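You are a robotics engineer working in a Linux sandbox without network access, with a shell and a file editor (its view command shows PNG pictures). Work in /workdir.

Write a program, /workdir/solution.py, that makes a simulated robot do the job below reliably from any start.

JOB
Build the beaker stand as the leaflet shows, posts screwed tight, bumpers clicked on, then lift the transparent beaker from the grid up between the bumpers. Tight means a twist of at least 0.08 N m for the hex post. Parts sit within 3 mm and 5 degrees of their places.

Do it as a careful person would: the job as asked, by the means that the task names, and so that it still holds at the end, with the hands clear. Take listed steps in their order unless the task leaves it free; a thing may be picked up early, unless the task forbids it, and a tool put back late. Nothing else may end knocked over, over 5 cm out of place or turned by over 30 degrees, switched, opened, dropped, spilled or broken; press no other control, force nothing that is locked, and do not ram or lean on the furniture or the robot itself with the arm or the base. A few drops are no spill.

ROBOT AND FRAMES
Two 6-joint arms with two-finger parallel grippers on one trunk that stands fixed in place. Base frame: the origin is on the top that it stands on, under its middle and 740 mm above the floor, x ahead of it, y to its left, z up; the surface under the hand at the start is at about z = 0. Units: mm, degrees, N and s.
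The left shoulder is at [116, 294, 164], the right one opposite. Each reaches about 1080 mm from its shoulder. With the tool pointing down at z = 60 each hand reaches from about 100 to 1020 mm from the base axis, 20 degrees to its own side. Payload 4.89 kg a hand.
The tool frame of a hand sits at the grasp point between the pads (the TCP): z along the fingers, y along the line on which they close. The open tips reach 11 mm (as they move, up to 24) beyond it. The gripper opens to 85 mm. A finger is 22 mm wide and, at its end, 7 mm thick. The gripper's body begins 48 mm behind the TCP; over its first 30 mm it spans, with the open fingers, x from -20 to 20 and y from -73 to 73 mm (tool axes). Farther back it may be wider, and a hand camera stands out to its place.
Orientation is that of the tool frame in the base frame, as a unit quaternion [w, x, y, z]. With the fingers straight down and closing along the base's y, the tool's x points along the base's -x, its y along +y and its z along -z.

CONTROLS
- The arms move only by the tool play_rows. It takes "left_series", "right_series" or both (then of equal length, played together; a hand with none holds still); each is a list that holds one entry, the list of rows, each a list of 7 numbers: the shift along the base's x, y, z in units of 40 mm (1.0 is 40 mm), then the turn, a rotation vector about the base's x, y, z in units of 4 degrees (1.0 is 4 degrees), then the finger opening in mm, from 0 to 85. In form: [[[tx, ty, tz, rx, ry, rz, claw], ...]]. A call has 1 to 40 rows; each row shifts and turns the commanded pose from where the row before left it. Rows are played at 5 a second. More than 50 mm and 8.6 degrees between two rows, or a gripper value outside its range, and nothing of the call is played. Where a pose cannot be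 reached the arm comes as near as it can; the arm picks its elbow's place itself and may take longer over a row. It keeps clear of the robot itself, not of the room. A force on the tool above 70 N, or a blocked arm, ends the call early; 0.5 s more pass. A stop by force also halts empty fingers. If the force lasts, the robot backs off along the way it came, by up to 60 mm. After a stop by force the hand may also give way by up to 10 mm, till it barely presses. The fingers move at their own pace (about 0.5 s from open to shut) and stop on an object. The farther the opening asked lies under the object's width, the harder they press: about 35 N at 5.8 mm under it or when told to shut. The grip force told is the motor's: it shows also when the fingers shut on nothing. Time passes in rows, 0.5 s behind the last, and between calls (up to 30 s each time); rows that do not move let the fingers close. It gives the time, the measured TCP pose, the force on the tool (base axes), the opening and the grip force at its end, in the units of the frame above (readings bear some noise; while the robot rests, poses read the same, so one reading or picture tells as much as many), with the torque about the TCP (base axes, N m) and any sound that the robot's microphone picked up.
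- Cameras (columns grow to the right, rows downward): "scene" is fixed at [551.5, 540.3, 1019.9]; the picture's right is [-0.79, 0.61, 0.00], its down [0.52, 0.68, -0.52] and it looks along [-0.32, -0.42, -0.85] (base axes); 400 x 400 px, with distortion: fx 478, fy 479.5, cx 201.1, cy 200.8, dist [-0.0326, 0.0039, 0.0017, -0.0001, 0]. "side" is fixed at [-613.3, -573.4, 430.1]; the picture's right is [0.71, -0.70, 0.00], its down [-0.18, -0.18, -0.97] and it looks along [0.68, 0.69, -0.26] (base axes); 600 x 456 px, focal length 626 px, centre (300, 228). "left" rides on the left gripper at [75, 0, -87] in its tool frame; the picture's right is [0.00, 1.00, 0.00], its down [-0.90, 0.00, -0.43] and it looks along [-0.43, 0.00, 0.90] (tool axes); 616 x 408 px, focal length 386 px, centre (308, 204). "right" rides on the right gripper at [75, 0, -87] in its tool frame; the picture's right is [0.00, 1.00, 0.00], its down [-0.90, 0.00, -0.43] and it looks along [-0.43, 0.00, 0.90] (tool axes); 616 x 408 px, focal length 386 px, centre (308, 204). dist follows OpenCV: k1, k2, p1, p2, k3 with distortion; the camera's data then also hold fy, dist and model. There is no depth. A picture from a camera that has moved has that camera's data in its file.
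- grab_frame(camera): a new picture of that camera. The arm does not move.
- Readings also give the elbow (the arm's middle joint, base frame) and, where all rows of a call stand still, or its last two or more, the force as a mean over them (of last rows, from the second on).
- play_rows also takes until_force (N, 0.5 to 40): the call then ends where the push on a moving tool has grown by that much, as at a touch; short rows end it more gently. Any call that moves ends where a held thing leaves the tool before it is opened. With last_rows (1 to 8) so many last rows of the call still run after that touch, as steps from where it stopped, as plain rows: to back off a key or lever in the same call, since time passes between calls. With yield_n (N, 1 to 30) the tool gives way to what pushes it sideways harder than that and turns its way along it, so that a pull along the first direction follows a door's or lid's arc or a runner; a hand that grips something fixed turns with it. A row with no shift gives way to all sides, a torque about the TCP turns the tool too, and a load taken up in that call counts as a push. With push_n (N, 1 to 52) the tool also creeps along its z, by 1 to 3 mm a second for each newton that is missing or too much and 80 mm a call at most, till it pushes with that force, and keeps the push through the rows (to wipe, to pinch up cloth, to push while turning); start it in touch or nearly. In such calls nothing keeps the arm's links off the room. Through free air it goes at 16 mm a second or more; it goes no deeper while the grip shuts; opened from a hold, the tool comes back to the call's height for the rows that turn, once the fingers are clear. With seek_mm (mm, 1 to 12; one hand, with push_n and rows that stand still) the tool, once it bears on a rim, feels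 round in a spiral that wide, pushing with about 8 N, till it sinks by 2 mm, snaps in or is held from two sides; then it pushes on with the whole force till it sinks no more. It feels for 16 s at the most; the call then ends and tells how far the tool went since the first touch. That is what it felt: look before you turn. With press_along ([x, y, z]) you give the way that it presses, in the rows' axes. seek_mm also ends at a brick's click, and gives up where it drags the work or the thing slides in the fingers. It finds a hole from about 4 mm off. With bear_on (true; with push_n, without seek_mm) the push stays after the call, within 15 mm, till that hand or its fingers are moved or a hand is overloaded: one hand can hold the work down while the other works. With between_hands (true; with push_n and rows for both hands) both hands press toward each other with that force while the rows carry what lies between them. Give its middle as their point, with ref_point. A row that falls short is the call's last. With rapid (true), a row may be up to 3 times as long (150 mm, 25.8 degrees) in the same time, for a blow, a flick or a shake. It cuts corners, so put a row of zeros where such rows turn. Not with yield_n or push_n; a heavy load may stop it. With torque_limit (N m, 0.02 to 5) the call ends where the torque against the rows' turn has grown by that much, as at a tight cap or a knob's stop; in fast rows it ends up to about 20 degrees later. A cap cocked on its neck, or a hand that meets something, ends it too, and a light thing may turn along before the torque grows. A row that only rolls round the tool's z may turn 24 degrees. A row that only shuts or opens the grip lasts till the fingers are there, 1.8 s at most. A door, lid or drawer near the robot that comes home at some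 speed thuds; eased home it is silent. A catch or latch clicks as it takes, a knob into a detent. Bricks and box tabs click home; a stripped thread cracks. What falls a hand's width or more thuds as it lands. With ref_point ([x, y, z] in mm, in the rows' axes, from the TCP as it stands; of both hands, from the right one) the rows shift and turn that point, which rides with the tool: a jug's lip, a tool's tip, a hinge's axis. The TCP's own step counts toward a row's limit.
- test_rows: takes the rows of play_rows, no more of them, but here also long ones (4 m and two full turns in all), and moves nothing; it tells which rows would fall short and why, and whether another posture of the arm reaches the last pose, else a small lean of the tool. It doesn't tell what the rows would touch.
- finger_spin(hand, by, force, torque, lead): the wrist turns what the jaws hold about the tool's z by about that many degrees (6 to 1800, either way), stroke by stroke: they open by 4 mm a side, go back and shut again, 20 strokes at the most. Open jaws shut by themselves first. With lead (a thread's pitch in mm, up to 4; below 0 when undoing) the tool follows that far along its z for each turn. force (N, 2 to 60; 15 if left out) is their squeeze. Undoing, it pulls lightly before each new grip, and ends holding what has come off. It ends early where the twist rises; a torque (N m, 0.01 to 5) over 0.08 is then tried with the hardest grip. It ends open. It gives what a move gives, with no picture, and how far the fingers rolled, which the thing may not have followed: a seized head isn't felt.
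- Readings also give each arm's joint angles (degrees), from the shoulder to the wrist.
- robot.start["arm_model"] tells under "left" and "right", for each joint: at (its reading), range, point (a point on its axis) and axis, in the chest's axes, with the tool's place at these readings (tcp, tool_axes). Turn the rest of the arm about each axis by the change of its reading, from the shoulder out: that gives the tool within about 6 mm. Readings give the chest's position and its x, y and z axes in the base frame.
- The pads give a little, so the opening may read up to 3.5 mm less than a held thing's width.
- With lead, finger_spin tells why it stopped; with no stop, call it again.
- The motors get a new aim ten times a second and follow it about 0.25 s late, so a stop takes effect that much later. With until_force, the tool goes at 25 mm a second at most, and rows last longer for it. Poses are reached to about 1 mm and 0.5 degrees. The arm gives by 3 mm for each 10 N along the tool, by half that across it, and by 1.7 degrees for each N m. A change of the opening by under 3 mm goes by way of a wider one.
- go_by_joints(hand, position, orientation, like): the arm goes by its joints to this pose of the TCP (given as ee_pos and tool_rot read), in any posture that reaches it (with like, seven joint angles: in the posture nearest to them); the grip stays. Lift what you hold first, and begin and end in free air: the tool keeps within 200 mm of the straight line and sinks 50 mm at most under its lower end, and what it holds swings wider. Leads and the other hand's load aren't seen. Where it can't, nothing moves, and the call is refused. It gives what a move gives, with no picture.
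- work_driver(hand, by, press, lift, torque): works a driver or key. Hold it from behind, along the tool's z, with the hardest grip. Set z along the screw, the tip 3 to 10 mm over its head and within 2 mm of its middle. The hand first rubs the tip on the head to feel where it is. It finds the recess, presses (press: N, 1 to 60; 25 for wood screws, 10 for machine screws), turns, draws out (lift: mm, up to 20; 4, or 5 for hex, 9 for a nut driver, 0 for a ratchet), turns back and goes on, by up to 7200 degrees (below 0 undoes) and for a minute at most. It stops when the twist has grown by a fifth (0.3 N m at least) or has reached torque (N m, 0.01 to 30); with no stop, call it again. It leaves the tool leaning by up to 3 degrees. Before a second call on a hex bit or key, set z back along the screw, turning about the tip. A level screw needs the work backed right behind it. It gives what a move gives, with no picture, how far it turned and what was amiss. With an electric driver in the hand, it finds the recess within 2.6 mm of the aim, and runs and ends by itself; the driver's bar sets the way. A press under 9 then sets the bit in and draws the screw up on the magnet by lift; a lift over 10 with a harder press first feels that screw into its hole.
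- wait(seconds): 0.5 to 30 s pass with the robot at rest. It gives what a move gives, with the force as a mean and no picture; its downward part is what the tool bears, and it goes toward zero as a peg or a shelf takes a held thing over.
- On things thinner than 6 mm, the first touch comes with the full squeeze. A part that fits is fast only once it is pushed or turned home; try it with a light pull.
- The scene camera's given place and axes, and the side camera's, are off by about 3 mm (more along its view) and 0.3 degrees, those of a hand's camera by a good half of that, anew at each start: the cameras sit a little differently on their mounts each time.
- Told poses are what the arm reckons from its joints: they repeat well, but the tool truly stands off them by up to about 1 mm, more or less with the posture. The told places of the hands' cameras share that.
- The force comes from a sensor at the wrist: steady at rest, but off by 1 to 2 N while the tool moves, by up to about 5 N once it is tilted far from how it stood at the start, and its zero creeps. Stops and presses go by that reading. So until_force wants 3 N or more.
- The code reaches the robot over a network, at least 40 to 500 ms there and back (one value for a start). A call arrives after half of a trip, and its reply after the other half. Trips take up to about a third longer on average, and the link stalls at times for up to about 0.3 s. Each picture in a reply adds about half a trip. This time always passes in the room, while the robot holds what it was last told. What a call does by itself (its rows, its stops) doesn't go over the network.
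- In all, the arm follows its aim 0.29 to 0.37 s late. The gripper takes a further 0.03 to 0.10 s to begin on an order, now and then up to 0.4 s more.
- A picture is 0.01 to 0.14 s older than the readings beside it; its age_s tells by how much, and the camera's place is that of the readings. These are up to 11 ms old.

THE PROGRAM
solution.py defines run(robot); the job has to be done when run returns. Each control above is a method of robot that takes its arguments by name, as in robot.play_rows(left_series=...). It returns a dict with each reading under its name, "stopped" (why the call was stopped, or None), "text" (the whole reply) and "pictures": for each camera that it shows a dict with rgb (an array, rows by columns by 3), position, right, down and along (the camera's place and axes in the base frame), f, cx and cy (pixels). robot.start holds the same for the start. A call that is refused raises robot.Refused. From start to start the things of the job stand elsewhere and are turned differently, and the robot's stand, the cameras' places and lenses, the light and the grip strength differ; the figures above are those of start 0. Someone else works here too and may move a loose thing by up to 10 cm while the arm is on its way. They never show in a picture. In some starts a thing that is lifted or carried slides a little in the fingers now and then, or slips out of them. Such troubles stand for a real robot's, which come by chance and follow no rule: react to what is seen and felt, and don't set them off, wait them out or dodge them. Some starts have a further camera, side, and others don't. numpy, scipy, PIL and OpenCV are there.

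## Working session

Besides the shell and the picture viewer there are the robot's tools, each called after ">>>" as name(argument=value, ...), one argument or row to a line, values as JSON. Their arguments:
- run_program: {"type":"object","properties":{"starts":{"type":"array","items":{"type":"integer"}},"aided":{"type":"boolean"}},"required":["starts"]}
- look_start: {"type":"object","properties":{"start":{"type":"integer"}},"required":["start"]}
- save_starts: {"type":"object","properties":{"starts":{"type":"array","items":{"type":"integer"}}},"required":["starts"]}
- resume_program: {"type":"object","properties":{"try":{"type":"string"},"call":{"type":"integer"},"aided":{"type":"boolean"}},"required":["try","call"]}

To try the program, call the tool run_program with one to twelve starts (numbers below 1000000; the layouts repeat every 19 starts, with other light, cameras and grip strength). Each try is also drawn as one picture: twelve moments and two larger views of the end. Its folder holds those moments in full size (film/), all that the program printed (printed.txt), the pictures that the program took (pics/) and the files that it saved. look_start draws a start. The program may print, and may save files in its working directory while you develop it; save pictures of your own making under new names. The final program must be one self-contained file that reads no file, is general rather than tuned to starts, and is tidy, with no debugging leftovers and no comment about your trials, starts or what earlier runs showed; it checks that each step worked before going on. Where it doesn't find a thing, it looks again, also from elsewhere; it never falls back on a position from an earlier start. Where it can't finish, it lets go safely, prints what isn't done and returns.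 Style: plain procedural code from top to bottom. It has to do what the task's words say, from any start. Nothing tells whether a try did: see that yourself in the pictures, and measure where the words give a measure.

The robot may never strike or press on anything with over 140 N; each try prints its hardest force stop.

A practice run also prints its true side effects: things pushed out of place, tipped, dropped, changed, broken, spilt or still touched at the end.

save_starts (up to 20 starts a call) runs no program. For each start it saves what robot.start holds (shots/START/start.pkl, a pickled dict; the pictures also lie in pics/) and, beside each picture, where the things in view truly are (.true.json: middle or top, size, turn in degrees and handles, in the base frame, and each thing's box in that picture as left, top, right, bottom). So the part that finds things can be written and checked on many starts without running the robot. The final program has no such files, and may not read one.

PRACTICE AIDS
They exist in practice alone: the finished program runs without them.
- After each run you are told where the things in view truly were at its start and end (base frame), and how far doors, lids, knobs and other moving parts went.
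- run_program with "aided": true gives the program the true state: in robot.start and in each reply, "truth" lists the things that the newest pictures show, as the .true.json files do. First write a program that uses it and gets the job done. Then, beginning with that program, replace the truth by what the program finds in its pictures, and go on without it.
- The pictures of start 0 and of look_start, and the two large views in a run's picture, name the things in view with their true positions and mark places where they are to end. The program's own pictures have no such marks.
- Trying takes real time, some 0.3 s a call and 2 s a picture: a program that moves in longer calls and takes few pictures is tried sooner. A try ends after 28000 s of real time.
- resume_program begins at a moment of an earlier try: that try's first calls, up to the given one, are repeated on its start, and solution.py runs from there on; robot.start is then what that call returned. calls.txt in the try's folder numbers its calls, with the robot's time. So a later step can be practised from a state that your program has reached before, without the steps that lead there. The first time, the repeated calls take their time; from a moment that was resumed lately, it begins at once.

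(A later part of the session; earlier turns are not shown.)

```bash
cd /workdir && cat src/d_outline.py
```

```text
# ---------------------------------------------------------------- outlines

def tip_reach(opening):
    """How far the finger tips reach beyond the TCP."""
    return np.sqrt(57.15 ** 2 - (opening / 2 - 4.9) ** 2) - 32


def finger_sections(opening):
    """Cross-sections of one finger from its tip back: z, half width in x, least and most y."""
    tip, inner = tip_reach(opening), opening / 2
    outer = 62 + opening * 11 / 85
    return [(tip, 11, inner, inner + 7), (tip - 17, 11, inner, inner + 9),
            (tip - 37, 14, inner, inner + 23), (tip - 48, 16, inner + 1, inner + 33),
            (-48, 20, 6 + inner / 2, outer - 4), (-78, 20, 0, outer)]


def unhidden(view, opening):
    """1 where the fingers leave the camera's view free."""
    mask = np.ones(view["rgb"].shape[:2], np.uint8)
    in_tool = dict(view, eye=CAMERA_AT, axes=(turn([0, -CAMERA_LEAN, 0]) @ yawed(90)).T)
    in_tool = mounted(dict(in_tool, told=(in_tool["eye"], in_tool["axes"])), mount[view["hand"]])
    sections = finger_sections(opening)
    for side in (-1, 1):
        for pair in zip(sections, sections[1:]):
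            corners = [(x, side * y, z) for z, half, *ys in pair for x in (-half, half) for y in ys]
            pixels = np.round(project(in_tool, corners)).astype(np.int32)
            cv2.fillConvexPoly(mask, cv2.convexHull(pixels), 0)
    return cv2.erode(mask, np.ones((5, 5), np.uint8), borderValue=0).astype(np.float32)


def with_edges(view, opening):
    """Adds the edge directions (as doubled angles, sharp and spread out) and the colour maps."""
    logs = np.log(cv2.GaussianBlur(view["rgb"], (0, 0), 0.8) + 12)
    dx, dy = (cv2.Sobel(logs, -1, k, 1 - k, scale=0.125) for k in (1, 0))
    doubled = np.dstack([(dx * dx - dy * dy).mean(axis=2), 2 * (dx * dy).mean(axis=2)])
    energy = (dx * dx + dy * dy).mean(axis=2)
    floor = max(0.008 ** 2, 6 * np.percentile(energy, 30))
    edges = doubled / (floor + cv2.dilate(energy, np.ones((3, 3), np.uint8)))[..., None]
    edges *= (energy / (cv2.dilate(energy, np.ones((3, 3), np.uint8)) + 1e-12))[..., None] ** 0.5
    free = unhidden(view, opening)
    red, green, blue = np.moveaxis(logs, 2, 0)
    table = np.clip((green - (red + blue) / 2 - 0.13) / 0.08, 0, 1) * np.clip((green - red - 0.08) / 0.08, 0, 1)
    brass = np.clip(((red + green) / 2 - blue - 0.3) / 0.2, 0, 1) * np.clip((red - green + 0.25) / 0.1, 0, 1)
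    navy = np.clip((blue - red - 0.35) / 0.2, 0, 1) * np.clip((blue - green - 0.12) / 0.15, 0, 1)
    steel = (1 - table) * (1 - brass) * (1 - navy)
    dark = steel * np.clip((np.percentile(green, 70) - green - 0.15) / 0.2, 0, 1)
    colours = dict(table=table, brass=brass, navy=navy, steel=steel, dark=dark)
    return dict(view, sharp=np.dstack([edges, free]),
                soft=np.dstack([2 * cv2.GaussianBlur(edges, (0, 0), 1.5), free]),
                colours={name: np.dstack([share * free, free]) for name, share in colours.items()})


def pieces(start, end, normals, section):
    """An edge cut into short pieces: middle, extent, the normals of its two faces and the
    section of the outline that it counts for."""
    start, end = np.array(start, float), np.array(end, float)
    count = max(1, round(np.linalg.norm(end - start) / 5))
    return [[start + (end - start) * (k + 0.5) / count, (end - start) / count, *normals, (section, 0, 0)]
            for k in range(count)]


def round_outline(profile):
    """Edges of a turned body, given as (height, radius, section), for an eye on its x side."""
    edges, slopes = [], [(-1.0, 0.0)]
    for (h0, r0, _), (h1, r1, section) in zip(profile, profile[1:]):
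        slopes.append(unit([r0 - r1, h1 - h0]))
        if h1 > h0:
            for side in (-1, 1):
                edges += pieces((0, side * r0, h0), (0, side * r1, h1), [(1, 0, 0)] * 2,
                                SIDES if h0 == 0 else section)
    slopes.append((1.0, 0.0))
    for (height, radius, section), below, above in zip(profile, slopes, slopes[1:]):
        if below[0] > above[0] + 0.1 or (height > 0 and below[0] == -1):
            continue
        count, smooth = max(8, round(radius * 1.8)), np.dot(below, above) > 0.75
        for angle in (np.arange(count) + 0.5) * 360 / count:
            out, along = yawed(angle).T[:2]
            edges.append([radius * out + height * UP, along * radius * 2 * np.pi / count,
                          below[0] * UP + below[1] * out, above[0] * UP + above[1] * out,
                          (section, smooth, 0)])
    return np.array(edges)


def hexagon_outline(flats, height):
    edges = []
    for angle in range(0, 360, 60):
        face, next_face = yawed(angle)[:, 0], yawed(angle + 60)[:, 0]
        first, second = (yawed(angle + k)[:, 0] * flats / np.sqrt(3) for k in (-30, 30))
        edges += pieces(first, second, [face, -UP], FOOT)
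        edges += pieces(first + height * UP, second + height * UP, [face, UP], SHOULDER)
        edges += pieces(second, second + height * UP, [face, next_face], SIDES)
    return np.array(edges)


SIDES, FOOT, SHOULDER, TIP = range(4)
STUD = [(60, 4, TIP), (73, 4, TIP), (76, 2.8, TIP)]
KINDS = {
    "hex post": dict(colour="steel", width=19.0, radius=10.2, body=60.0, length=76.0,
                     rough=round_outline([(0, 10.2, FOOT), (60, 10.2, SHOULDER)] + STUD),
                     round=round_outline(STUD), facets=hexagon_outline(19.0, 60.0)),
    "spacer": dict(colour="brass", width=18.0, radius=9.0, body=60.0, length=69.0,
                   round=round_outline([(0, 9, FOOT), (60, 9, SHOULDER), (60, 4, TIP), (65, 4, TIP),
                                        (69, 2.2, TIP)])),
    "bumper": dict(colour="navy", width=16.5, radius=8.2, body=16.5, length=21.0,
                   round=round_outline([(0, 8.2, FOOT), (16.5, 8.2, SHOULDER), (21, 5.2, TIP)])),
    "handle": dict(colour="dark", width=16.0, radius=8.0, body=43.0, length=43.0,
                   round=round_outline([(0, 8, FOOT), (43, 8, SHOULDER)])),
}


def edge_sums(view, edges, origins, rots, layer):
    """For each pose and section of the edges: how much the picture bears out, and how much shows."""
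    origins = ((origins - view["eye"]) @ view["axes"].T).astype(np.float32)
    rots = (view["axes"] @ rots).astype(np.float32)
    middle, extent, first, second = (np.moveaxis(rots @ edges[:, k].T.astype(np.float32), 1, 0)
                                     for k in range(4))
    middle += origins.T[..., None]
    first, second = (first * middle).sum(axis=0) < 0, (second * middle).sum(axis=0) < 0
    facing = np.where(edges[:, 4, 1] > 0, first ^ second, first | second)
    depth = np.maximum(middle[2], 1)
    x, y = middle[:2] / depth
    dx, dy = extent[0] - x * extent[2], extent[1] - y * extent[2]
    square = dx * dx + dy * dy + 1e-9
    seen = sample(view[layer], np.stack([x, y], axis=-1) * view["f"] + view["centre"])
    weight = np.sqrt(square) * facing * seen[..., 2]
    agreement = ((dy * dy - dx * dx) * seen[..., 0] - 2 * dx * dy * seen[..., 1]) / square
    sections = (edges[:, 4, :1] == np.arange(4)).astype(np.float32)
    return np.array([(agreement * weight) @ sections, weight @ sections])


def outline_sums(view, kind, origins, rots, layer):
    shape = KINDS[kind]
    axis = rots[:, :, 2]
    across = unit(np.cross(axis, view["eye"] - origins) + 1e-6)
    facing = np.stack([np.cross(across, axis), across, axis], axis=2)
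    if layer == "soft" and "rough" in shape and abs(axis[0, 2]) > 0.5:
        return edge_sums(view, shape["rough"], origins, facing, layer)
    sums = edge_sums(view, shape["round"], origins, facing, layer)
    if "facets" in shape:
        sums += edge_sums(view, shape["facets"], origins, rots, layer)
    return sums


def shown(view, points):
    """Whether the points lie in the picture and clear of the fingers."""
    return sample(view["sharp"], project(view, points))[..., 2] > 0.5


def outline_match(views, kind, origins, rots, layer="sharp"):
    """How well the views bear out all sections of the part's outline, for each pose."""
    total = np.zeros((2, len(origins), 4))
    middles = origins + rots[:, :, 2] * KINDS[kind]["length"] / 2
    for view in views:
        some = shown(view, middles) | shown(view, origins)
        if some.any():
            total[:, some] += outline_sums(view, kind, origins[some], rots[some], layer)
    overall = total[0].sum(axis=1) / (total[1].sum(axis=1) + KINDS[kind]["length"])
    shares = (total[0] + 6 * overall[:, None]) / (total[1] + 12)
    return np.exp(np.log(np.maximum(shares, -0.05) + 0.1).mean(axis=1)) - 0.1


def colour_match(views, kind, origins, axes):
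    """The share of the part's axis that shows in its colour, for each pose."""
    shape = KINDS[kind]
    shares = (0.5, 0.9, 1.0, 1.12) if kind == "hex post" else (0.2, 0.55, 0.9)  # its sides mirror the table
    points = origins[:, None] + axes[:, None] * shape["body"] * np.array(shares)[:, None]
    total = sum(sample(view["colours"][shape["colour"]], project(view, points)).sum(axis=1)
                for view in views)
    return total[:, 0] / (total[:, 1] + 0.5)


def best_pose(score, frame, spread, pivot=(0, 0, 0), rounds=10, count=150):
    """Climbs to the best scoring frame nearby by random search. The spread is a matrix whose
    rows are typical changes: a shift in mm and a turn in degrees about a point in the frame."""
    chance = np.random.default_rng(0)
    middle, scatter = np.zeros(len(spread)), np.eye(len(spread))
    best = middle
    for _ in range(rounds):
        tries = middle + chance.standard_normal((count, len(spread))) @ scatter
        tries[0] = best
        change = tries @ spread
        rots = Rotation.from_rotvec(change[:, 3:], degrees=True).as_matrix() @ frame[1]
        origins = frame[0] + change[:, :3] + (frame[1] - rots) @ pivot
        scores = score(origins, rots)
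        order = np.argsort(-scores)
        elite, best = tries[order[:count // 8]], tries[order[0]]
        spreading = 0.7 * np.atleast_2d(np.cov(elite.T)) + 0.3 * scatter.T @ scatter
        middle, scatter = elite.mean(axis=0), np.linalg.cholesky(spreading).T
    return (origins[order[0]], rots[order[0]]), scores[order[0]]
```

```bash
cd /workdir && (nohup dev/mon.sh > tmp/mon.txt 2>&1 &) ; sleep 3; cat tmp/mon.txt
```

```text
05:29:06 0.37 3636
```

>>> run_program(
  starts=[0,1,9,3,4,5,7,8],
  aided=true,
)

```text
start 0: the program ran to its end; ended at 1632 s after 713 calls; force stops 0; side effects: none; picture: runs/023_start0/film.png
truly, at the start (base frame, mm): brass spacer middle [337.0, 233.0, 41.0], turned -5.0 degrees; brass spacer middle [157.0, 58.0, 35.0], turned -178.0 degrees; brass spacer middle [381.0, 83.0, 35.0], turned -76.0 degrees; brass spacer middle [62.0, 190.0, 35.0], turned -82.0 degrees; plain deck middle [261.0, 432.0, 22.0], turned -170.0 degrees; pinned deck middle [274.0, -330.0, 22.0], turned -129.0 degrees; small transparent beaker middle [253.0, -123.0, 72.0], turned 35.0 degrees; hex post middle [186.0, 195.0, 44.0], turned -90.0 degrees; hex post middle [241.0, 195.0, 44.0], turned -90.0 degrees; hex post middle [279.0, 187.0, 44.0], turned 70.0 degrees; hex post middle [351.0, 195.0, 44.0], turned -90.0 degrees; guide bumper middle [108.0, 135.0, 11.0], turned -40.0 degrees; guide bumper middle [161.0, 104.0, 11.0], turned -154.0 degrees; guide bumper middle [119.0, 25.0, 11.0], turned -117.0 degrees; guide bumper middle [119.0, -77.0, 11.0], turned 86.0 degrees; parts bin middle [548.0, 510.0, 63.0], turned -86.0 degrees
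truly, at the end (base frame, mm): brass spacer middle [217.0, -1.0, 110.0], turned -35.0 degrees; brass spacer middle [319.0, -1.0, 110.0], turned 48.0 degrees; brass spacer middle [319.0, 100.0, 110.0], turned -121.0 degrees; brass spacer middle [217.0, 100.0, 110.0], turned -157.0 degrees; plain deck middle [268.0, 50.0, 82.0], turned 90.0 degrees; pinned deck middle [268.0, 50.0, 145.0], turned -90.0 degrees; small transparent beaker middle [255.0, 37.0, 180.0], turned 45.0 degrees; hex post middle [319.0, 101.0, 51.0], turned -29.0 degrees; hex post middle [217.0, -1.0, 51.0], turned -149.0 degrees; hex post middle [319.0, -1.0, 51.0], turned 30.0 degrees; hex post middle [217.0, 101.0, 51.0], turned -89.0 degrees; guide bumper middle [268.0, 7.0, 151.0], turned -25.0 degrees; guide bumper middle [311.0, 49.0, 151.0], turned -169.0 degrees; guide bumper middle [269.0, 92.0, 151.0], turned 146.0 degrees; guide bumper middle [226.0, 50.0, 151.0], turned 71.0 degrees; parts bin middle [548.0, 510.0, 63.0], turned -86.0 degrees
ed verify bumper [268.    6.9 149.3] t0 y14 s0.52 moved [ 0.1 -1.  -1.3]
[607]   resighted verify bumper [225.6  49.7 149.4] t0 y-14 s0.56 moved [-0.5 -0.3 -1.2]
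[607] SURVEY ()
[668] stock cpu119 beaker [215.8 -92.7  68.2] t0 y104 s0.17
[668] stock cpu125 beaker [ 268.  -111.8   92.1] t0 y35 s0.32
[668] FETCH t1532 beaker [ 268.  -111.8   92.1] t0 y35 s0.32
[682] stock cpu126 beaker [ 267.6 -111.9   91.3] t0 y35 s0.29
[686]   resighted grasp beaker [ 268.  -112.    91.3] t0 y35 s0.25 moved [ 0.4 -0.1  0. ]
[688]   hold right [ 213.8 -149.3   85.6] lean [-0.2 -0.1] yaw 35 beaker [-65.7   0.   54.2] ax [0.001, -0.004, -1.0] w17.2
[689]   seat [0. 0.]
[695]    ['lower'] r [220.9, 3.5, 194.0] F [0.8, -0.3, 0.8] o 17.2 ['stopped in row 40 (right hand): the force on the tool changed by as mu']
[695]   seated right [220.9   3.5 194. ] lean [-0.1 -0. ] yaw 45 off [-0.2 -0.3  0.8] False nudge [0. 0. 0.]
[697]   verify
[711]   resighted verify beaker [267.7  49.9 198.7] t0 y45 s0.34 moved [-0.3 -0.   0.3]
The stand is built and the beaker stands on it.
cpu 127 pictures 137 calls 713 rss 973

start 1: the program ran to its end; ended at 1733 s after 809 calls; force stops 0; side effects: none; picture: runs/023_start1/film.png
truly, at the start (base frame, mm): brass spacer middle [517.0, 90.0, 35.0], turned 50.0 degrees; brass spacer middle [148.0, -14.0, 35.0], turned -139.0 degrees; brass spacer middle [468.0, -22.0, 35.0], turned -93.0 degrees; brass spacer middle [475.0, 290.0, 35.0], turned -51.0 degrees; plain deck middle [266.0, 229.0, 20.0], turned 121.0 degrees; pinned deck middle [374.0, -462.0, 24.0], turned -148.0 degrees; small transparent beaker middle [353.0, -273.0, 72.0], turned 35.0 degrees; hex post middle [285.0, 45.0, 44.0], turned -90.0 degrees; hex post middle [340.0, 45.0, 44.0], turned -90.0 degrees; hex post middle [342.0, -16.0, 22.0], turned 3.0 degrees; hex post middle [450.0, 45.0, 44.0], turned -90.0 degrees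; guide bumper middle [203.0, -77.0, 11.0], turned -98.0 degrees; guide bumper middle [261.0, -19.0, 11.0], turned -90.0 degrees; guide bumper middle [257.0, -193.0, 11.0], turned 165.0 degrees; guide bumper middle [206.0, -123.0, 11.0], turned -66.0 degrees; leaflet middle [665.0, -129.0, 133.0], turned -86.0 degrees
truly, at the end (base frame, mm): brass spacer middle [317.0, -151.0, 110.0], turned 34.0 degrees; brass spacer middle [419.0, -49.0, 110.0], turned -124.0 degrees; brass spacer middle [419.0, -150.0, 110.0], turned -150.0 degrees; brass spacer middle [317.0, -49.0, 110.0], turned -6.0 degrees; plain deck middle [368.0, -100.0, 82.0], turned 90.0 degrees; pinned deck middle [368.0, -100.0, 145.0], turned -90.0 degrees; small transparent beaker middle [355.0, -113.0, 180.0], turned 45.0 degrees; hex post middle [419.0, -151.0, 51.0], turned -89.0 degrees; hex post middle [419.0, -49.0, 51.0], turned -150.0 degrees; hex post middle [317.0, -49.0, 51.0], turned 28.0 degrees; hex post middle [317.0, -151.0, 51.0], turned -90.0 degrees; guide bumper middle [326.0, -100.0, 151.0], turned -128.0 degrees; guide bumper middle [411.0, -100.0, 151.0], turned -67.0 degrees; guide bumper middle [368.0, -57.0, 151.0], turned -150.0 degrees; guide bumper middle [368.0, -142.0, 151.0], turned -96.0 degrees; parts bin middle [648.0, 360.0, 63.0], turned -86.0 degrees
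53 moved [ 0.9  0.7 -0.7]
[764]   resighted verify bumper [367.8 -57.1 149.3] t0 y46 s0.51 moved [ 0.2  1.3 -0.8]
[764]   resighted verify bumper [ 368.  -142.3  148.9] t0 y-32 s0.52 moved [ 0.3 -0.1 -1.2]
[764]   resighted verify bumper [325.3 -99.8 149.4] t0 y-30 s0.56 moved [-0.5  0.5 -0.7]
[764] FETCH t1649 beaker [ 368.3 -261.7   89.8] t0 y34 s0.31
[778] stock cpu169 beaker [ 368.  -261.3   90.9] t0 y35 s0.28
[782]   resighted grasp beaker [ 368.8 -261.4   90.9] t0 y35 s0.27 moved [ 0.8 -0.1  0. ]
[784]   hold right [ 314.3 -299.    85.2] lean [ 0. -0.] yaw 35 beaker [-65.9   0.4  54.3] ax [0.0, 0.0, -1.0] w17.6
[785]   seat [0. 0.]
[791]    ['lower'] r [321.3, -145.6, 193.3] F [-1.1, 0.6, 0.5] o 17.6 ['stopped in row 40 (right hand): the force on the tool changed by as mu']
[791]   seated right [ 321.3 -145.6  193.3] lean [ 0.  -0.1] yaw 45 off [0.  0.1 0.5] False nudge [ 0.5 -0.2  0. ]
[793]   verify
[807]   resighted verify beaker [ 367.6 -100.1  198.2] t0 y45 s0.32 moved [-0.1  0.2  0.4]
The stand is built and the beaker stands on it.
cpu 170 pictures 153 calls 809 rss 919

start 9: the program crashed; ended at 2055 s after 1150 calls; force stops 0; side effects: none; picture: runs/023_start9/film.png
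truly, at the start (base frame, mm): brass spacer middle [454.0, 185.0, 35.0], turned 140.0 degrees; brass spacer middle [58.0, -67.0, 35.0], turned -78.0 degrees; brass spacer middle [404.0, -26.0, 35.0], turned 103.0 degrees; brass spacer middle [411.0, 96.0, 35.0], turned 172.0 degrees; plain deck middle [199.0, 212.0, 24.0], turned -17.0 degrees; pinned deck middle [343.0, -453.0, 20.0], turned 89.0 degrees; small transparent beaker middle [253.0, -273.0, 72.0], turned 35.0 degrees; hex post middle [186.0, 45.0, 44.0], turned -90.0 degrees; hex post middle [235.0, 75.0, 44.0], turned 107.0 degrees; hex post middle [296.0, 45.0, 44.0], turned -90.0 degrees; hex post middle [366.0, 89.0, 44.0], turned 48.0 degrees; guide bumper middle [160.0, -43.0, 11.0], turned -99.0 degrees; guide bumper middle [135.0, -110.0, 11.0], turned 171.0 degrees; guide bumper middle [154.0, -185.0, 11.0], turned -102.0 degrees; guide bumper middle [99.0, -220.0, 11.0], turned -90.0 degrees; leaflet middle [550.0, -91.0, 133.0], turned -94.0 degrees
truly, at the end (base frame, mm): brass spacer middle [217.0, -151.0, 110.0], turned 109.0 degrees; brass spacer middle [218.0, -49.0, 110.0], turned -138.0 degrees; brass spacer middle [319.0, -151.0, 110.0], turned -38.0 degrees; brass spacer middle [319.0, -49.0, 110.0], turned 157.0 degrees; plain deck middle [268.0, -100.0, 82.0], turned -90.0 degrees; pinned deck middle [268.0, -100.0, 145.0], turned -90.0 degrees; small transparent beaker middle [253.0, -273.0, 72.0], turned 35.0 degrees; hex post middle [319.0, -49.0, 51.0], turned -150.0 degrees; hex post middle [217.0, -151.0, 51.0], turned 90.0 degrees; hex post middle [319.0, -151.0, 51.0], turned -90.0 degrees; hex post middle [217.0, -49.0, 51.0], turned -29.0 degrees; guide bumper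 middle [268.0, -58.0, 151.0], turned -94.0 degrees; guide bumper middle [310.0, -100.0, 151.0], turned 171.0 degrees; guide bumper middle [154.0, -185.0, 11.0], turned -102.0 degrees; guide bumper middle [268.0, -143.0, 151.0], turned -165.0 degrees; parts bin middle [548.0, 360.0, 63.0], turned -86.0 degrees
                                                                                                                                                                                                                                                                                                                                                                                                                                                                                                                                                                                                                                                                                                         
Traceback (most recent call last):
  File "solution.py", line 1810, in run
    _run(R)
    ~~~~^^^
  File "solution.py", line 1722, in run
    build(robot, kind)
    ~~~~~^^^^^^^^^^^^^
  File "solution.py", line 1705, in build
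    hand = fetch(robot, part)
  File "solution.py", line 1763, in w
    r=g(*a,**k)
  File "solution.py", line 1439, in fetch
    hand = next((hand for hand in hands if grasp(robot, hand, part)), None)
  File "solution.py", line 1439, in <genexpr>
    hand = next((hand for hand in hands if grasp(robot, hand, part)), None)
                                           ~~~~~^^^^^^^^^^^^^^^^^^^
  File "solution.py", line 1763, in w
    r=g(*a,**k)
  File "solution.py", line 1318, in grasp
    hold = best_hold(robot, hand, holds_on(hand, part), obstacles(but=part))
  File "solution.py", line 1027, in best_hold
    if any(in_reach(robot, hand, [raised(pose, by), pose]) for by in (above, 90)):
       ~~~^^^^^^^^^^^^^^^^^^^^^^^^^^^^^^^^^^^^^^^^^^^^^^^^^^^^^^^^^^^^^^^^^^^^^^^
  File "solution.py", line 1027, in <genexpr>
    if any(in_reach(robot, hand, [raised(pose, by), pose]) for by in (above, 90)):
           ~~~~~~~~^^^^^^^^^^^^^^^^^^^^^^^^^^^^^^^^^^^^^^^
  File "solution.py", line 236, in in_reach
    reply = robot.test_rows(**{hand + "_series": [rows_through(hand, poses, 200, 40)]})
  File "solution.py", line 1744, in f
    if _CALLS[0]>globals().get('RESUME_AT',0)+1150 or time.process_time()>500: raise RuntimeError('dev cap')
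                                                                               ^^^^^^^^^^^^^^^^^^^^^^^^^^^^^
RuntimeError: dev cap

start 3: the program ran to its end; ended at 1559 s after 683 calls; force stops 0; side effects: none; picture: runs/023_start3/film.png
truly, at the start (base frame, mm): brass spacer middle [499.0, 215.0, 35.0], turned -9.0 degrees; brass spacer middle [423.0, -37.0, 35.0], turned -122.0 degrees; brass spacer middle [428.0, -87.0, 35.0], turned -129.0 degrees; brass spacer middle [437.0, 319.0, 35.0], turned -103.0 degrees; plain deck middle [271.0, 282.0, 25.0], turned 146.0 degrees; pinned deck middle [345.0, -436.0, 20.0], turned -90.0 degrees; small transparent beaker middle [303.0, -223.0, 72.0], turned 35.0 degrees; hex post middle [235.0, 95.0, 44.0], turned -90.0 degrees; hex post middle [296.0, 82.0, 44.0], turned -103.0 degrees; hex post middle [345.0, 95.0, 44.0], turned -90.0 degrees; hex post middle [385.0, 96.0, 44.0], turned -82.0 degrees; guide bumper middle [226.0, 21.0, 11.0], turned -14.0 degrees; guide bumper middle [164.0, -72.0, 11.0], turned 85.0 degrees; guide bumper middle [141.0, -113.0, 11.0], turned -53.0 degrees; guide bumper middle [197.0, -158.0, 11.0], turned 52.0 degrees; leaflet middle [618.0, -81.0, 133.0], turned -88.0 degrees
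truly, at the end (base frame, mm): brass spacer middle [267.0, -101.0, 110.0], turned -38.0 degrees; brass spacer middle [369.0, -101.0, 110.0], turned -122.0 degrees; brass spacer middle [369.0, 0.0, 110.0], turned 17.0 degrees; brass spacer middle [267.0, 1.0, 110.0], turned -57.0 degrees; plain deck middle [318.0, -50.0, 82.0], turned 90.0 degrees; pinned deck middle [319.0, -50.0, 145.0], turned 90.0 degrees; small transparent beaker middle [305.0, -63.0, 180.0], turned 45.0 degrees; hex post middle [267.0, 1.0, 51.0], turned -90.0 degrees; hex post middle [369.0, -101.0, 51.0], turned -90.0 degrees; hex post middle [369.0, 1.0, 51.0], turned -150.0 degrees; hex post middle [267.0, -101.0, 51.0], turned -90.0 degrees; guide bumper middle [319.0, -92.0, 151.0], turned -59.0 degrees; guide bumper middle [361.0, -50.0, 151.0], turned 35.0 degrees; guide bumper middle [276.0, -50.0, 151.0], turned -84.0 degrees; guide bumper middle [319.0, -7.0, 151.0], turned 67.0 degrees; parts bin middle [598.0, 410.0, 63.0], turned -86.0 degrees
 y-45 s0.51 moved [ 1.5  0.2 -1.2]
[638]   resighted verify bumper [318.4  -8.3 148.8] t0 y14 s0.51 moved [ 0.8  1.  -1.6]
[638]   resighted verify bumper [318.5 -93.5 149. ] t0 y14 s0.52 moved [ 0.8 -0.5 -1.4]
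[638]   resighted verify bumper [275.7 -51.1 149.2] t0 y-30 s0.55 moved [ 0.   0.1 -1.2]
[638] FETCH t1470 beaker [ 317.9 -213.    92.8] t0 y35 s0.26
[652] stock cpu120 beaker [ 317.5 -212.5   92.4] t0 y35 s0.28
[656]   resighted grasp beaker [ 317.8 -212.8   92.4] t0 y35 s0.27 moved [ 0.3 -0.4  0. ]
[658]   hold right [ 263.  -249.7   86.2] lean [ 0.2 -0.3] yaw 35 beaker [-65.6  -0.8  54.2] ax [-0.006, 0.0, -1.0] w17.3
[659]   seat [0. 0.]
[665]    ['lower'] r [270.0, -96.8, 194.7] F [-0.7, 0.5, 0.5] o 17.3 ['stopped in row 40 (right hand): the force on the tool changed by as mu']
[665]   seated right [270.  -96.8 194.7] lean [ 0.4 -0.3] yaw 45 off [-0.1 -0.1  1.9] False nudge [0. 0. 0.]
[667]   verify
[681]   resighted verify beaker [317.4 -50.8 198.8] t0 y45 s0.30 moved [-0.2  0.4  0.7]
The stand is built and the beaker stands on it.
cpu 121 pictures 126 calls 683 rss 918

start 4: the program crashed; ended at 2092 s after 1150 calls; force stops 0; side effects: none; picture: runs/023_start4/film.png
truly, at the start (base frame, mm): brass spacer middle [217.0, 151.0, 35.0], turned 129.0 degrees; brass spacer middle [541.0, 378.0, 35.0], turned 70.0 degrees; brass spacer middle [535.0, 128.0, 35.0], turned 139.0 degrees; brass spacer middle [501.0, 21.0, 35.0], turned -58.0 degrees; plain deck middle [326.0, 507.0, 20.0], turned -128.0 degrees; pinned deck middle [405.0, -289.0, 20.0], turned -96.0 degrees; small transparent beaker middle [360.0, -69.0, 72.0], turned 34.0 degrees; hex post middle [267.0, 233.0, 44.0], turned -5.0 degrees; hex post middle [340.0, 245.0, 44.0], turned -90.0 degrees; hex post middle [395.0, 245.0, 44.0], turned -90.0 degrees; hex post middle [450.0, 245.0, 44.0], turned -90.0 degrees; guide bumper middle [176.0, 167.0, 11.0], turned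 -98.0 degrees; guide bumper middle [275.0, 50.0, 11.0], turned -68.0 degrees; guide bumper middle [236.0, 31.0, 11.0], turned -120.0 degrees; guide bumper middle [180.0, 37.0, 11.0], turned -120.0 degrees; parts bin middle [648.0, 560.0, 63.0], turned -86.0 degrees
truly, at the end (base frame, mm): brass spacer middle [419.0, 150.0, 110.0], turned 114.0 degrees; brass spacer middle [318.0, 49.0, 110.0], turned 10.0 degrees; brass spacer middle [318.0, 151.0, 110.0], turned -131.0 degrees; brass spacer middle [419.0, 49.0, 110.0], turned -14.0 degrees; plain deck middle [368.0, 99.0, 82.0], turned 90.0 degrees; pinned deck middle [368.0, 100.0, 145.0], turned -91.0 degrees; small transparent beaker middle [360.0, -69.0, 72.0], turned 34.0 degrees; hex post middle [419.0, 151.0, 51.0], turned 90.0 degrees; hex post middle [419.0, 49.0, 51.0], turned -150.0 degrees; hex post middle [317.0, 151.0, 51.0], turned -89.0 degrees; hex post middle [317.0, 49.0, 51.0], turned -90.0 degrees; guide bumper middle [368.0, 58.0, 151.0], turned -83.0 degrees; guide bumper middle [275.0, 50.0, 11.0], turned -68.0 degrees; guide bumper middle [411.0, 100.0, 151.0], turned -121.0 degrees; guide bumper middle [369.0, 143.0, 151.0], turned -90.0 degrees; kitchen roll middle [698.0, -670.0, 115.0], turned -90.0 degrees
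                                                                                                                                                                                                                                                                                                                                                                                                                                                                                                                                                                                                                                                                                                                                                                                                                                                                                                                                                                                                                                                                                                                                                                                                                                                                                                              
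Traceback (most recent call last):
  File "solution.py", line 1810, in run
    _run(R)
    ~~~~^^^
  File "solution.py", line 1722, in run
    build(robot, kind)
    ~~~~~^^^^^^^^^^^^^
  File "solution.py", line 1705, in build
    hand = fetch(robot, part)
  File "solution.py", line 1763, in w
    r=g(*a,**k)
  File "solution.py", line 1429, in fetch
    views = views_around(robot, hands[0], spot, 230 if kind in SMALL else 280)
  File "solution.py", line 1763, in w
    r=g(*a,**k)
  File "solution.py", line 1204, in views_around
    if in_reach(robot, hand, [pose]):
       ~~~~~~~~^^^^^^^^^^^^^^^^^^^^^
  File "solution.py", line 236, in in_reach
    reply = robot.test_rows(**{hand + "_series": [rows_through(hand, poses, 200, 40)]})
  File "solution.py", line 1744, in f
    if _CALLS[0]>globals().get('RESUME_AT',0)+1150 or time.process_time()>500: raise RuntimeError('dev cap')
                                                                               ^^^^^^^^^^^^^^^^^^^^^^^^^^^^^
RuntimeError: dev cap

start 5: the program ran to its end; ended at 1514 s after 645 calls; force stops 0; side effects: none; picture: runs/023_start5/film.png
truly, at the start (base frame, mm): brass spacer middle [507.0, -17.0, 35.0], turned -17.0 degrees; brass spacer middle [475.0, 415.0, 35.0], turned -107.0 degrees; brass spacer middle [538.0, 162.0, 35.0], turned -60.0 degrees; brass spacer middle [61.0, 99.0, 35.0], turned 44.0 degrees; plain deck middle [347.0, 414.0, 25.0], turned 159.0 degrees; pinned deck middle [351.0, -330.0, 21.0], turned -10.0 degrees; small transparent beaker middle [353.0, -123.0, 72.0], turned 35.0 degrees; hex post middle [286.0, 195.0, 44.0], turned -90.0 degrees; hex post middle [341.0, 195.0, 44.0], turned -90.0 degrees; hex post middle [396.0, 195.0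, 44.0], turned -90.0 degrees; hex post middle [441.0, 186.0, 44.0], turned -73.0 degrees; guide bumper middle [124.0, 53.0, 11.0], turned 84.0 degrees; guide bumper middle [228.0, 35.0, 11.0], turned 31.0 degrees; guide bumper middle [252.0, -28.0, 11.0], turned -110.0 degrees; guide bumper middle [169.0, 10.0, 11.0], turned -53.0 degrees; parts bin middle [648.0, 510.0, 63.0], turned -86.0 degrees
truly, at the end (base frame, mm): brass spacer middle [419.0, -1.0, 110.0], turned -2.0 degrees; brass spacer middle [318.0, 101.0, 110.0], turned 103.0 degrees; brass spacer middle [419.0, 101.0, 110.0], turned -91.0 degrees; brass spacer middle [318.0, -1.0, 110.0], turned 89.0 degrees; plain deck middle [367.0, 49.0, 82.0], turned 90.0 degrees; pinned deck middle [368.0, 50.0, 145.0], turned 90.0 degrees; small transparent beaker middle [355.0, 36.0, 180.0], turned 46.0 degrees; hex post middle [317.0, 101.0, 51.0], turned -150.0 degrees; hex post middle [419.0, 101.0, 51.0], turned -90.0 degrees; hex post middle [419.0, -1.0, 51.0], turned -150.0 degrees; hex post middle [317.0, -1.0, 51.0], turned -90.0 degrees; guide bumper middle [326.0, 50.0, 151.0], turned 130.0 degrees; guide bumper middle [369.0, 93.0, 151.0], turned 31.0 degrees; guide bumper middle [411.0, 50.0, 151.0], turned -110.0 degrees; guide bumper middle [368.0, 8.0, 151.0], turned -37.0 degrees; parts bin middle [648.0, 510.0, 63.0], turned -86.0 degrees
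 ] t0 y-0 s0.48 moved [ 0.8  0.1 -0.5]
[600]   resighted verify bumper [369.1  93.2 149.8] t0 y-1 s0.51 moved [ 0.5  0.8 -0.6]
[600]   resighted verify bumper [368.5   8.1 150. ] t0 y13 s0.49 moved [ 0.2 -0.5 -0.4]
[600]   resighted verify bumper [326.2  50.7 150. ] t0 y44 s0.54 moved [-0.4  0.  -0.5]
[600] FETCH t1421 beaker [ 368.  -111.5   90.5] t0 y35 s0.34
[614] stock cpu100 beaker [ 367.9 -112.2   91.2] t0 y35 s0.28
[618]   resighted grasp beaker [ 368.3 -112.5   91.2] t0 y35 s0.23 moved [ 0.4 -0.3  0. ]
[620]   hold right [ 314.7 -150.5   86.2] lean [ 0.2 -0.3] yaw 35 beaker [-65.3   0.7  55.4] ax [-0.006, 0.0, -1.0] w17.2
[621]   seat [0. 0.]
[627]    ['lower'] r [322.3, 2.6, 194.2] F [0.7, 0.6, 1.2] o 17.2 ['stopped in row 40 (right hand): the force on the tool changed by as mu']
[627]   seated right [322.3   2.6 194.2] lean [ 0.6 -0.1] yaw 45 off [ 0.3 -0.3  0.5] False nudge [0. 0. 0.]
[629]   verify
[643]   resighted verify beaker [368.6  50.3 198.5] t0 y46 s0.29 moved [ 0.1 -0.3  0.3]
The stand is built and the beaker stands on it.
cpu 101 pictures 121 calls 645 rss 947

start 7: the program ran to its end; ended at 1364 s after 643 calls; force stops 0; side effects: none; picture: runs/023_start7/film.png
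truly, at the start (base frame, mm): brass spacer middle [517.0, 286.0, 35.0], turned -70.0 degrees; brass spacer middle [275.0, -36.0, 35.0], turned 144.0 degrees; brass spacer middle [57.0, 85.0, 35.0], turned -102.0 degrees; brass spacer middle [497.0, 35.0, 35.0], turned 10.0 degrees; plain deck middle [385.0, 405.0, 20.0], turned 78.0 degrees; pinned deck middle [334.0, -385.0, 21.0], turned 169.0 degrees; small transparent beaker middle [353.0, -173.0, 72.0], turned 35.0 degrees; hex post middle [286.0, 145.0, 44.0], turned -90.0 degrees; hex post middle [339.0, 173.0, 44.0], turned -38.0 degrees; hex post middle [409.0, 176.0, 44.0], turned -119.0 degrees; hex post middle [451.0, 145.0, 44.0], turned -90.0 degrees; guide bumper middle [239.0, 62.0, 11.0], turned -71.0 degrees; guide bumper middle [236.0, 21.0, 11.0], turned -114.0 degrees; guide bumper middle [210.0, -95.0, 11.0], turned -109.0 degrees; guide bumper middle [196.0, -145.0, 11.0], turned -67.0 degrees; leaflet middle [667.0, 15.0, 133.0], turned -87.0 degrees
truly, at the end (base frame, mm): brass spacer middle [317.0, 51.0, 110.0], turned -26.0 degrees; brass spacer middle [419.0, -51.0, 110.0], turned -170.0 degrees; brass spacer middle [317.0, -51.0, 110.0], turned -42.0 degrees; brass spacer middle [419.0, 51.0, 110.0], turned -20.0 degrees; plain deck middle [368.0, -1.0, 82.0], turned -90.0 degrees; pinned deck middle [369.0, 0.0, 145.0], turned -90.0 degrees; small transparent beaker middle [355.0, -13.0, 180.0], turned 45.0 degrees; hex post middle [419.0, -51.0, 51.0], turned -150.0 degrees; hex post middle [317.0, -51.0, 51.0], turned -29.0 degrees; hex post middle [419.0, 51.0, 51.0], turned -90.0 degrees; hex post middle [317.0, 51.0, 51.0], turned -150.0 degrees; guide bumper middle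 [368.0, 42.0, 151.0], turned -55.0 degrees; guide bumper middle [411.0, 0.0, 151.0], turned -174.0 degrees; guide bumper middle [369.0, -43.0, 151.0], turned -123.0 degrees; guide bumper middle [326.0, 0.0, 151.0], turned -97.0 degrees; parts bin middle [648.0, 460.0, 63.0], turned -86.0 degrees
0.1] t0 y-62 s0.50 moved [ 1.  -0.  -0.5]
[598]   resighted verify bumper [369.3  42.2 149.7] t0 y14 s0.50 moved [ 0.4  0.7 -1. ]
[598]   resighted verify bumper [369.5 -43.1 149.9] t0 y-15 s0.47 moved [ 0.4 -0.8 -0.8]
[598]   resighted verify bumper [326.8  -0.7 150. ] t0 y-31 s0.53 moved [-0.3 -0.2 -0.7]
[598] FETCH t1283 beaker [ 368.7 -162.4   91.6] t0 y35 s0.28
[612] stock cpu117 beaker [ 368.7 -162.3   92.7] t0 y35 s0.27
[616]   resighted grasp beaker [ 368.2 -162.4   92.7] t0 y35 s0.22 moved [-0.5 -0.1  0. ]
[618]   hold right [ 314.7 -200.8   87.7] lean [ 0. -0.] yaw 35 beaker [-66.1   0.5  55. ] ax [0.0, 0.0, -1.0] w17.2
[619]   seat [0. 0.]
[625]    ['lower'] r [321.9, -47.2, 195.9] F [-0.1, 1.0, 1.9] o 17.2 ['stopped in row 40 (right hand): the force on the tool changed by as mu']
[625]   seated right [321.9 -47.2 195.9] lean [ 0.2 -0.2] yaw 45 off [-0.1 -0.3  1.8] False nudge [0. 0. 0.]
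[627]   verify
[641]   resighted verify beaker [369.2  -0.4 198.8] t0 y46 s0.31 moved [0.2 0.  0.5]
The stand is built and the beaker stands on it.
cpu 118 pictures 121 calls 643 rss 975

start 8: the program ran to its end; ended at 1474 s after 706 calls; force stops 0; side effects: none; picture: runs/023_start8/film.png
truly, at the start (base frame, mm): brass spacer middle [191.0, -169.0, 35.0], turned 5.0 degrees; brass spacer middle [467.0, 36.0, 35.0], turned 136.0 degrees; brass spacer middle [173.0, -68.0, 35.0], turned 154.0 degrees; brass spacer middle [542.0, 212.0, 35.0], turned -73.0 degrees; plain deck middle [264.0, 352.0, 20.0], turned 158.0 degrees; pinned deck middle [284.0, -364.0, 21.0], turned 100.0 degrees; small transparent beaker middle [353.0, -173.0, 72.0], turned 35.0 degrees; hex post middle [286.0, 145.0, 44.0], turned -90.0 degrees; hex post middle [341.0, 145.0, 44.0], turned -90.0 degrees; hex post middle [396.0, 145.0, 44.0], turned -90.0 degrees; hex post middle [439.0, 191.0, 44.0], turned -161.0 degrees; guide bumper middle [266.0, 87.0, 11.0], turned -148.0 degrees; guide bumper middle [213.0, 0.0, 11.0], turned 2.0 degrees; guide bumper middle [276.0, -41.0, 11.0], turned -117.0 degrees; guide bumper middle [232.0, -97.0, 11.0], turned -67.0 degrees; leaflet middle [614.0, -56.0, 133.0], turned -91.0 degrees
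truly, at the end (base frame, mm): brass spacer middle [317.0, 51.0, 110.0], turned 20.0 degrees; brass spacer middle [418.0, -51.0, 110.0], turned 91.0 degrees; brass spacer middle [418.0, 51.0, 110.0], turned 64.0 degrees; brass spacer middle [317.0, -51.0, 110.0], turned -102.0 degrees; plain deck middle [367.0, 0.0, 82.0], turned 90.0 degrees; pinned deck middle [368.0, 0.0, 145.0], turned -90.0 degrees; small transparent beaker middle [356.0, -14.0, 180.0], turned 46.0 degrees; hex post middle [419.0, 51.0, 51.0], turned -149.0 degrees; hex post middle [419.0, -51.0, 51.0], turned -150.0 degrees; hex post middle [317.0, 51.0, 51.0], turned -150.0 degrees; hex post middle [317.0, -51.0, 51.0], turned 151.0 degrees; guide bumper middle [368.0, 43.0, 151.0], turned -178.0 degrees; guide bumper middle [368.0, -42.0, 151.0], turned 18.0 degrees; guide bumper middle [411.0, 0.0, 151.0], turned -88.0 degrees; guide bumper middle [326.0, 0.0, 151.0], turned -98.0 degrees; parts bin middle [648.0, 460.0, 63.0], turned -86.0 degrees
y28 s0.52 moved [ 1.3  0.4 -1.3]
[661]   resighted verify bumper [368.8  42.8 149.1] t0 y-29 s0.51 moved [ 0.6  1.  -1.4]
[661]   resighted verify bumper [369.  -42.4 149.2] t0 y13 s0.51 moved [ 0.5 -0.4 -1.4]
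[661]   resighted verify bumper [326.2   0.1 149.3] t0 y-30 s0.54 moved [-0.2  0.4 -1.3]
[661] FETCH t1393 beaker [ 368.  -162.3   91.3] t0 y35 s0.30
[675] stock cpu141 beaker [ 367.9 -162.2   92. ] t0 y35 s0.29
[679]   resighted grasp beaker [ 367.6 -162.6   92. ] t0 y35 s0.21 moved [-0.3 -0.4  0. ]
[681]   hold right [ 314.5 -200.3   87. ] lean [-0.1 -0. ] yaw 35 beaker [-65.4   0.9  54.9] ax [0.001, -0.002, -1.0] w17.3
[682]   seat [0. 0.]
[688]    ['lower'] r [322.2, -47.3, 195.5] F [0.0, 0.7, 1.7] o 17.3 ['stopped in row 39 (right hand): the force on the tool changed by as mu']
[688]   seated right [322.2 -47.3 195.5] lean [-0.1 -0. ] yaw 45 off [ 0.3 -0.8  1.6] False nudge [0. 0. 0.]
[690]   verify
[704]   resighted verify beaker [369.   -0.3 198.3] t0 y46 s0.32 moved [ 0.7 -0.2  0. ]
The stand is built and the beaker stands on it.
cpu 142 pictures 132 calls 706 rss 945
```

```bash
cd /workdir; awk 'NR%8==0' tmp/mon.txt | head -20; pkill -f mon.sh; for r in runs/023*; do echo $r $(stat -c %y $r/printed.txt | cut -c12-19) $(grep -c Trying $r/printed.txt); grep -h Trying $r/printed.txt | sort | uniq -c; done
```

```text
05:32:38 0.14 2381 204 260 260 204 224 186 167 167
05:36:47 10.29 226 469 477 388 392 410 385 372 366
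05:40:58 0.92 549 404 409 406 405 408 407 401 381
05:45:00 0.56 549 404 409 406 405 408 407 401 381
05:49:04 0.17 553 404 409 406 405 408 407 401 381
05:53:07 0.17 559 404 409 406 405 408 407 402 381
05:57:10 0.50 784 370 424 369 369 370 371 368 353
06:01:14 0.16 707 371 424 369 369 370 371 368 395
06:05:20 0.40 783 371 372 370 370 371 372 368 395
06:09:26 0.29 811 371 372 370 370 371 372 369 354
06:13:31 0.38 1145 371 372 370 370 375 369 354
06:17:35 0.39 2172 373 371 408 354
06:21:40 0.35 2576 373 371 355
06:25:43 0.15 2957 372 355
06:29:47 0.19 3309 355
06:33:50 0.13 3594
runs/023_start0 06:18:17 0
runs/023_start1 06:22:23 3
      1 Trying again: the hex post slipped out of the fingers
      1 Trying again: the right hand stopped short: stopped in row 17 (right hand): the force on the tool changed by as much as was asked (hand on the other arm); the commanded pose now lies on the row's line, as far along as the tool got
      1 Trying again: there is no room to take hold of the hex post
runs/023_start3 06:16:44 0
runs/023_start4 06:29:38 19
      1 Trying again: the hex post slipped out of the fingers
      4 Trying again: the left hand stopped short: stopped in row 14 (left hand): the force on the tool changed by as much as was asked; the commanded pose now lies on the row's line, as far along as the tool got
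      6 Trying again: the left hand stopped short: stopped in row 15 (left hand): the force on the tool changed by as much as was asked; the commanded pose now lies on the row's line, as far along as the tool got
      2 Trying again: the left hand stopped short: stopped in row 17 (left hand): the force on the tool changed by as much as was asked; the commanded pose now lies on the row's line, as far along as the tool got
      1 Trying again: the pinned deck slipped out of the fingers
      3 Trying again: the right hand stopped short: stopped in row 14 (right hand): the force on the tool changed by as much as was asked; the commanded pose now lies on the row's line, as far along as the tool got
      1 Trying again: the right hand stopped short: stopped in row 15 (right hand): the force on the tool changed by as much as was asked; the commanded pose now lies on the row's line, as far along as the tool got
      1 Trying again: the right hand stopped short: stopped in row 16 (right hand): the force on the tool changed by as much as was asked; the commanded pose now lies on the row's line, as far along as the tool got
runs/023_start5 06:13:31 0
runs/023_start7 06:11:45 0
runs/023_start8 06:13:55 2
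      1 Trying again: the fingers did not shut on the bumper
      1 Trying again: the left hand stopped short: it is held back
runs/023_start9 06:31:39 14
      2 Trying again: the left hand finds no place to look from
      1 Trying again: the left hand stopped short: stopped in row 15 (left hand): the force on the tool changed by as much as was asked; the commanded pose now lies on the row's line, as far along as the tool got
      1 Trying again: the left hand stopped short: stopped in row 34 (left hand): the arm was blocked (arm near the other arm); the commanded pose is now the measured one
      1 Trying again: the right hand stopped short: stopped in row 14 (right hand): the force on the tool changed by as much as was asked; the commanded pose now lies on the row's line, as far along as the tool got
      4 Trying again: the right hand stopped short: stopped in row 15 (right hand): the force on the tool changed by as much as was asked; the commanded pose now lies on the row's line, as far along as the tool got
      4 Trying again: the right hand stopped short: stopped in row 16 (right hand): the force on the tool changed by as much as was asked; the commanded pose now lies on the row's line, as far along as the tool got
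      1 Trying again: the spacer slipped out of the fingers
```

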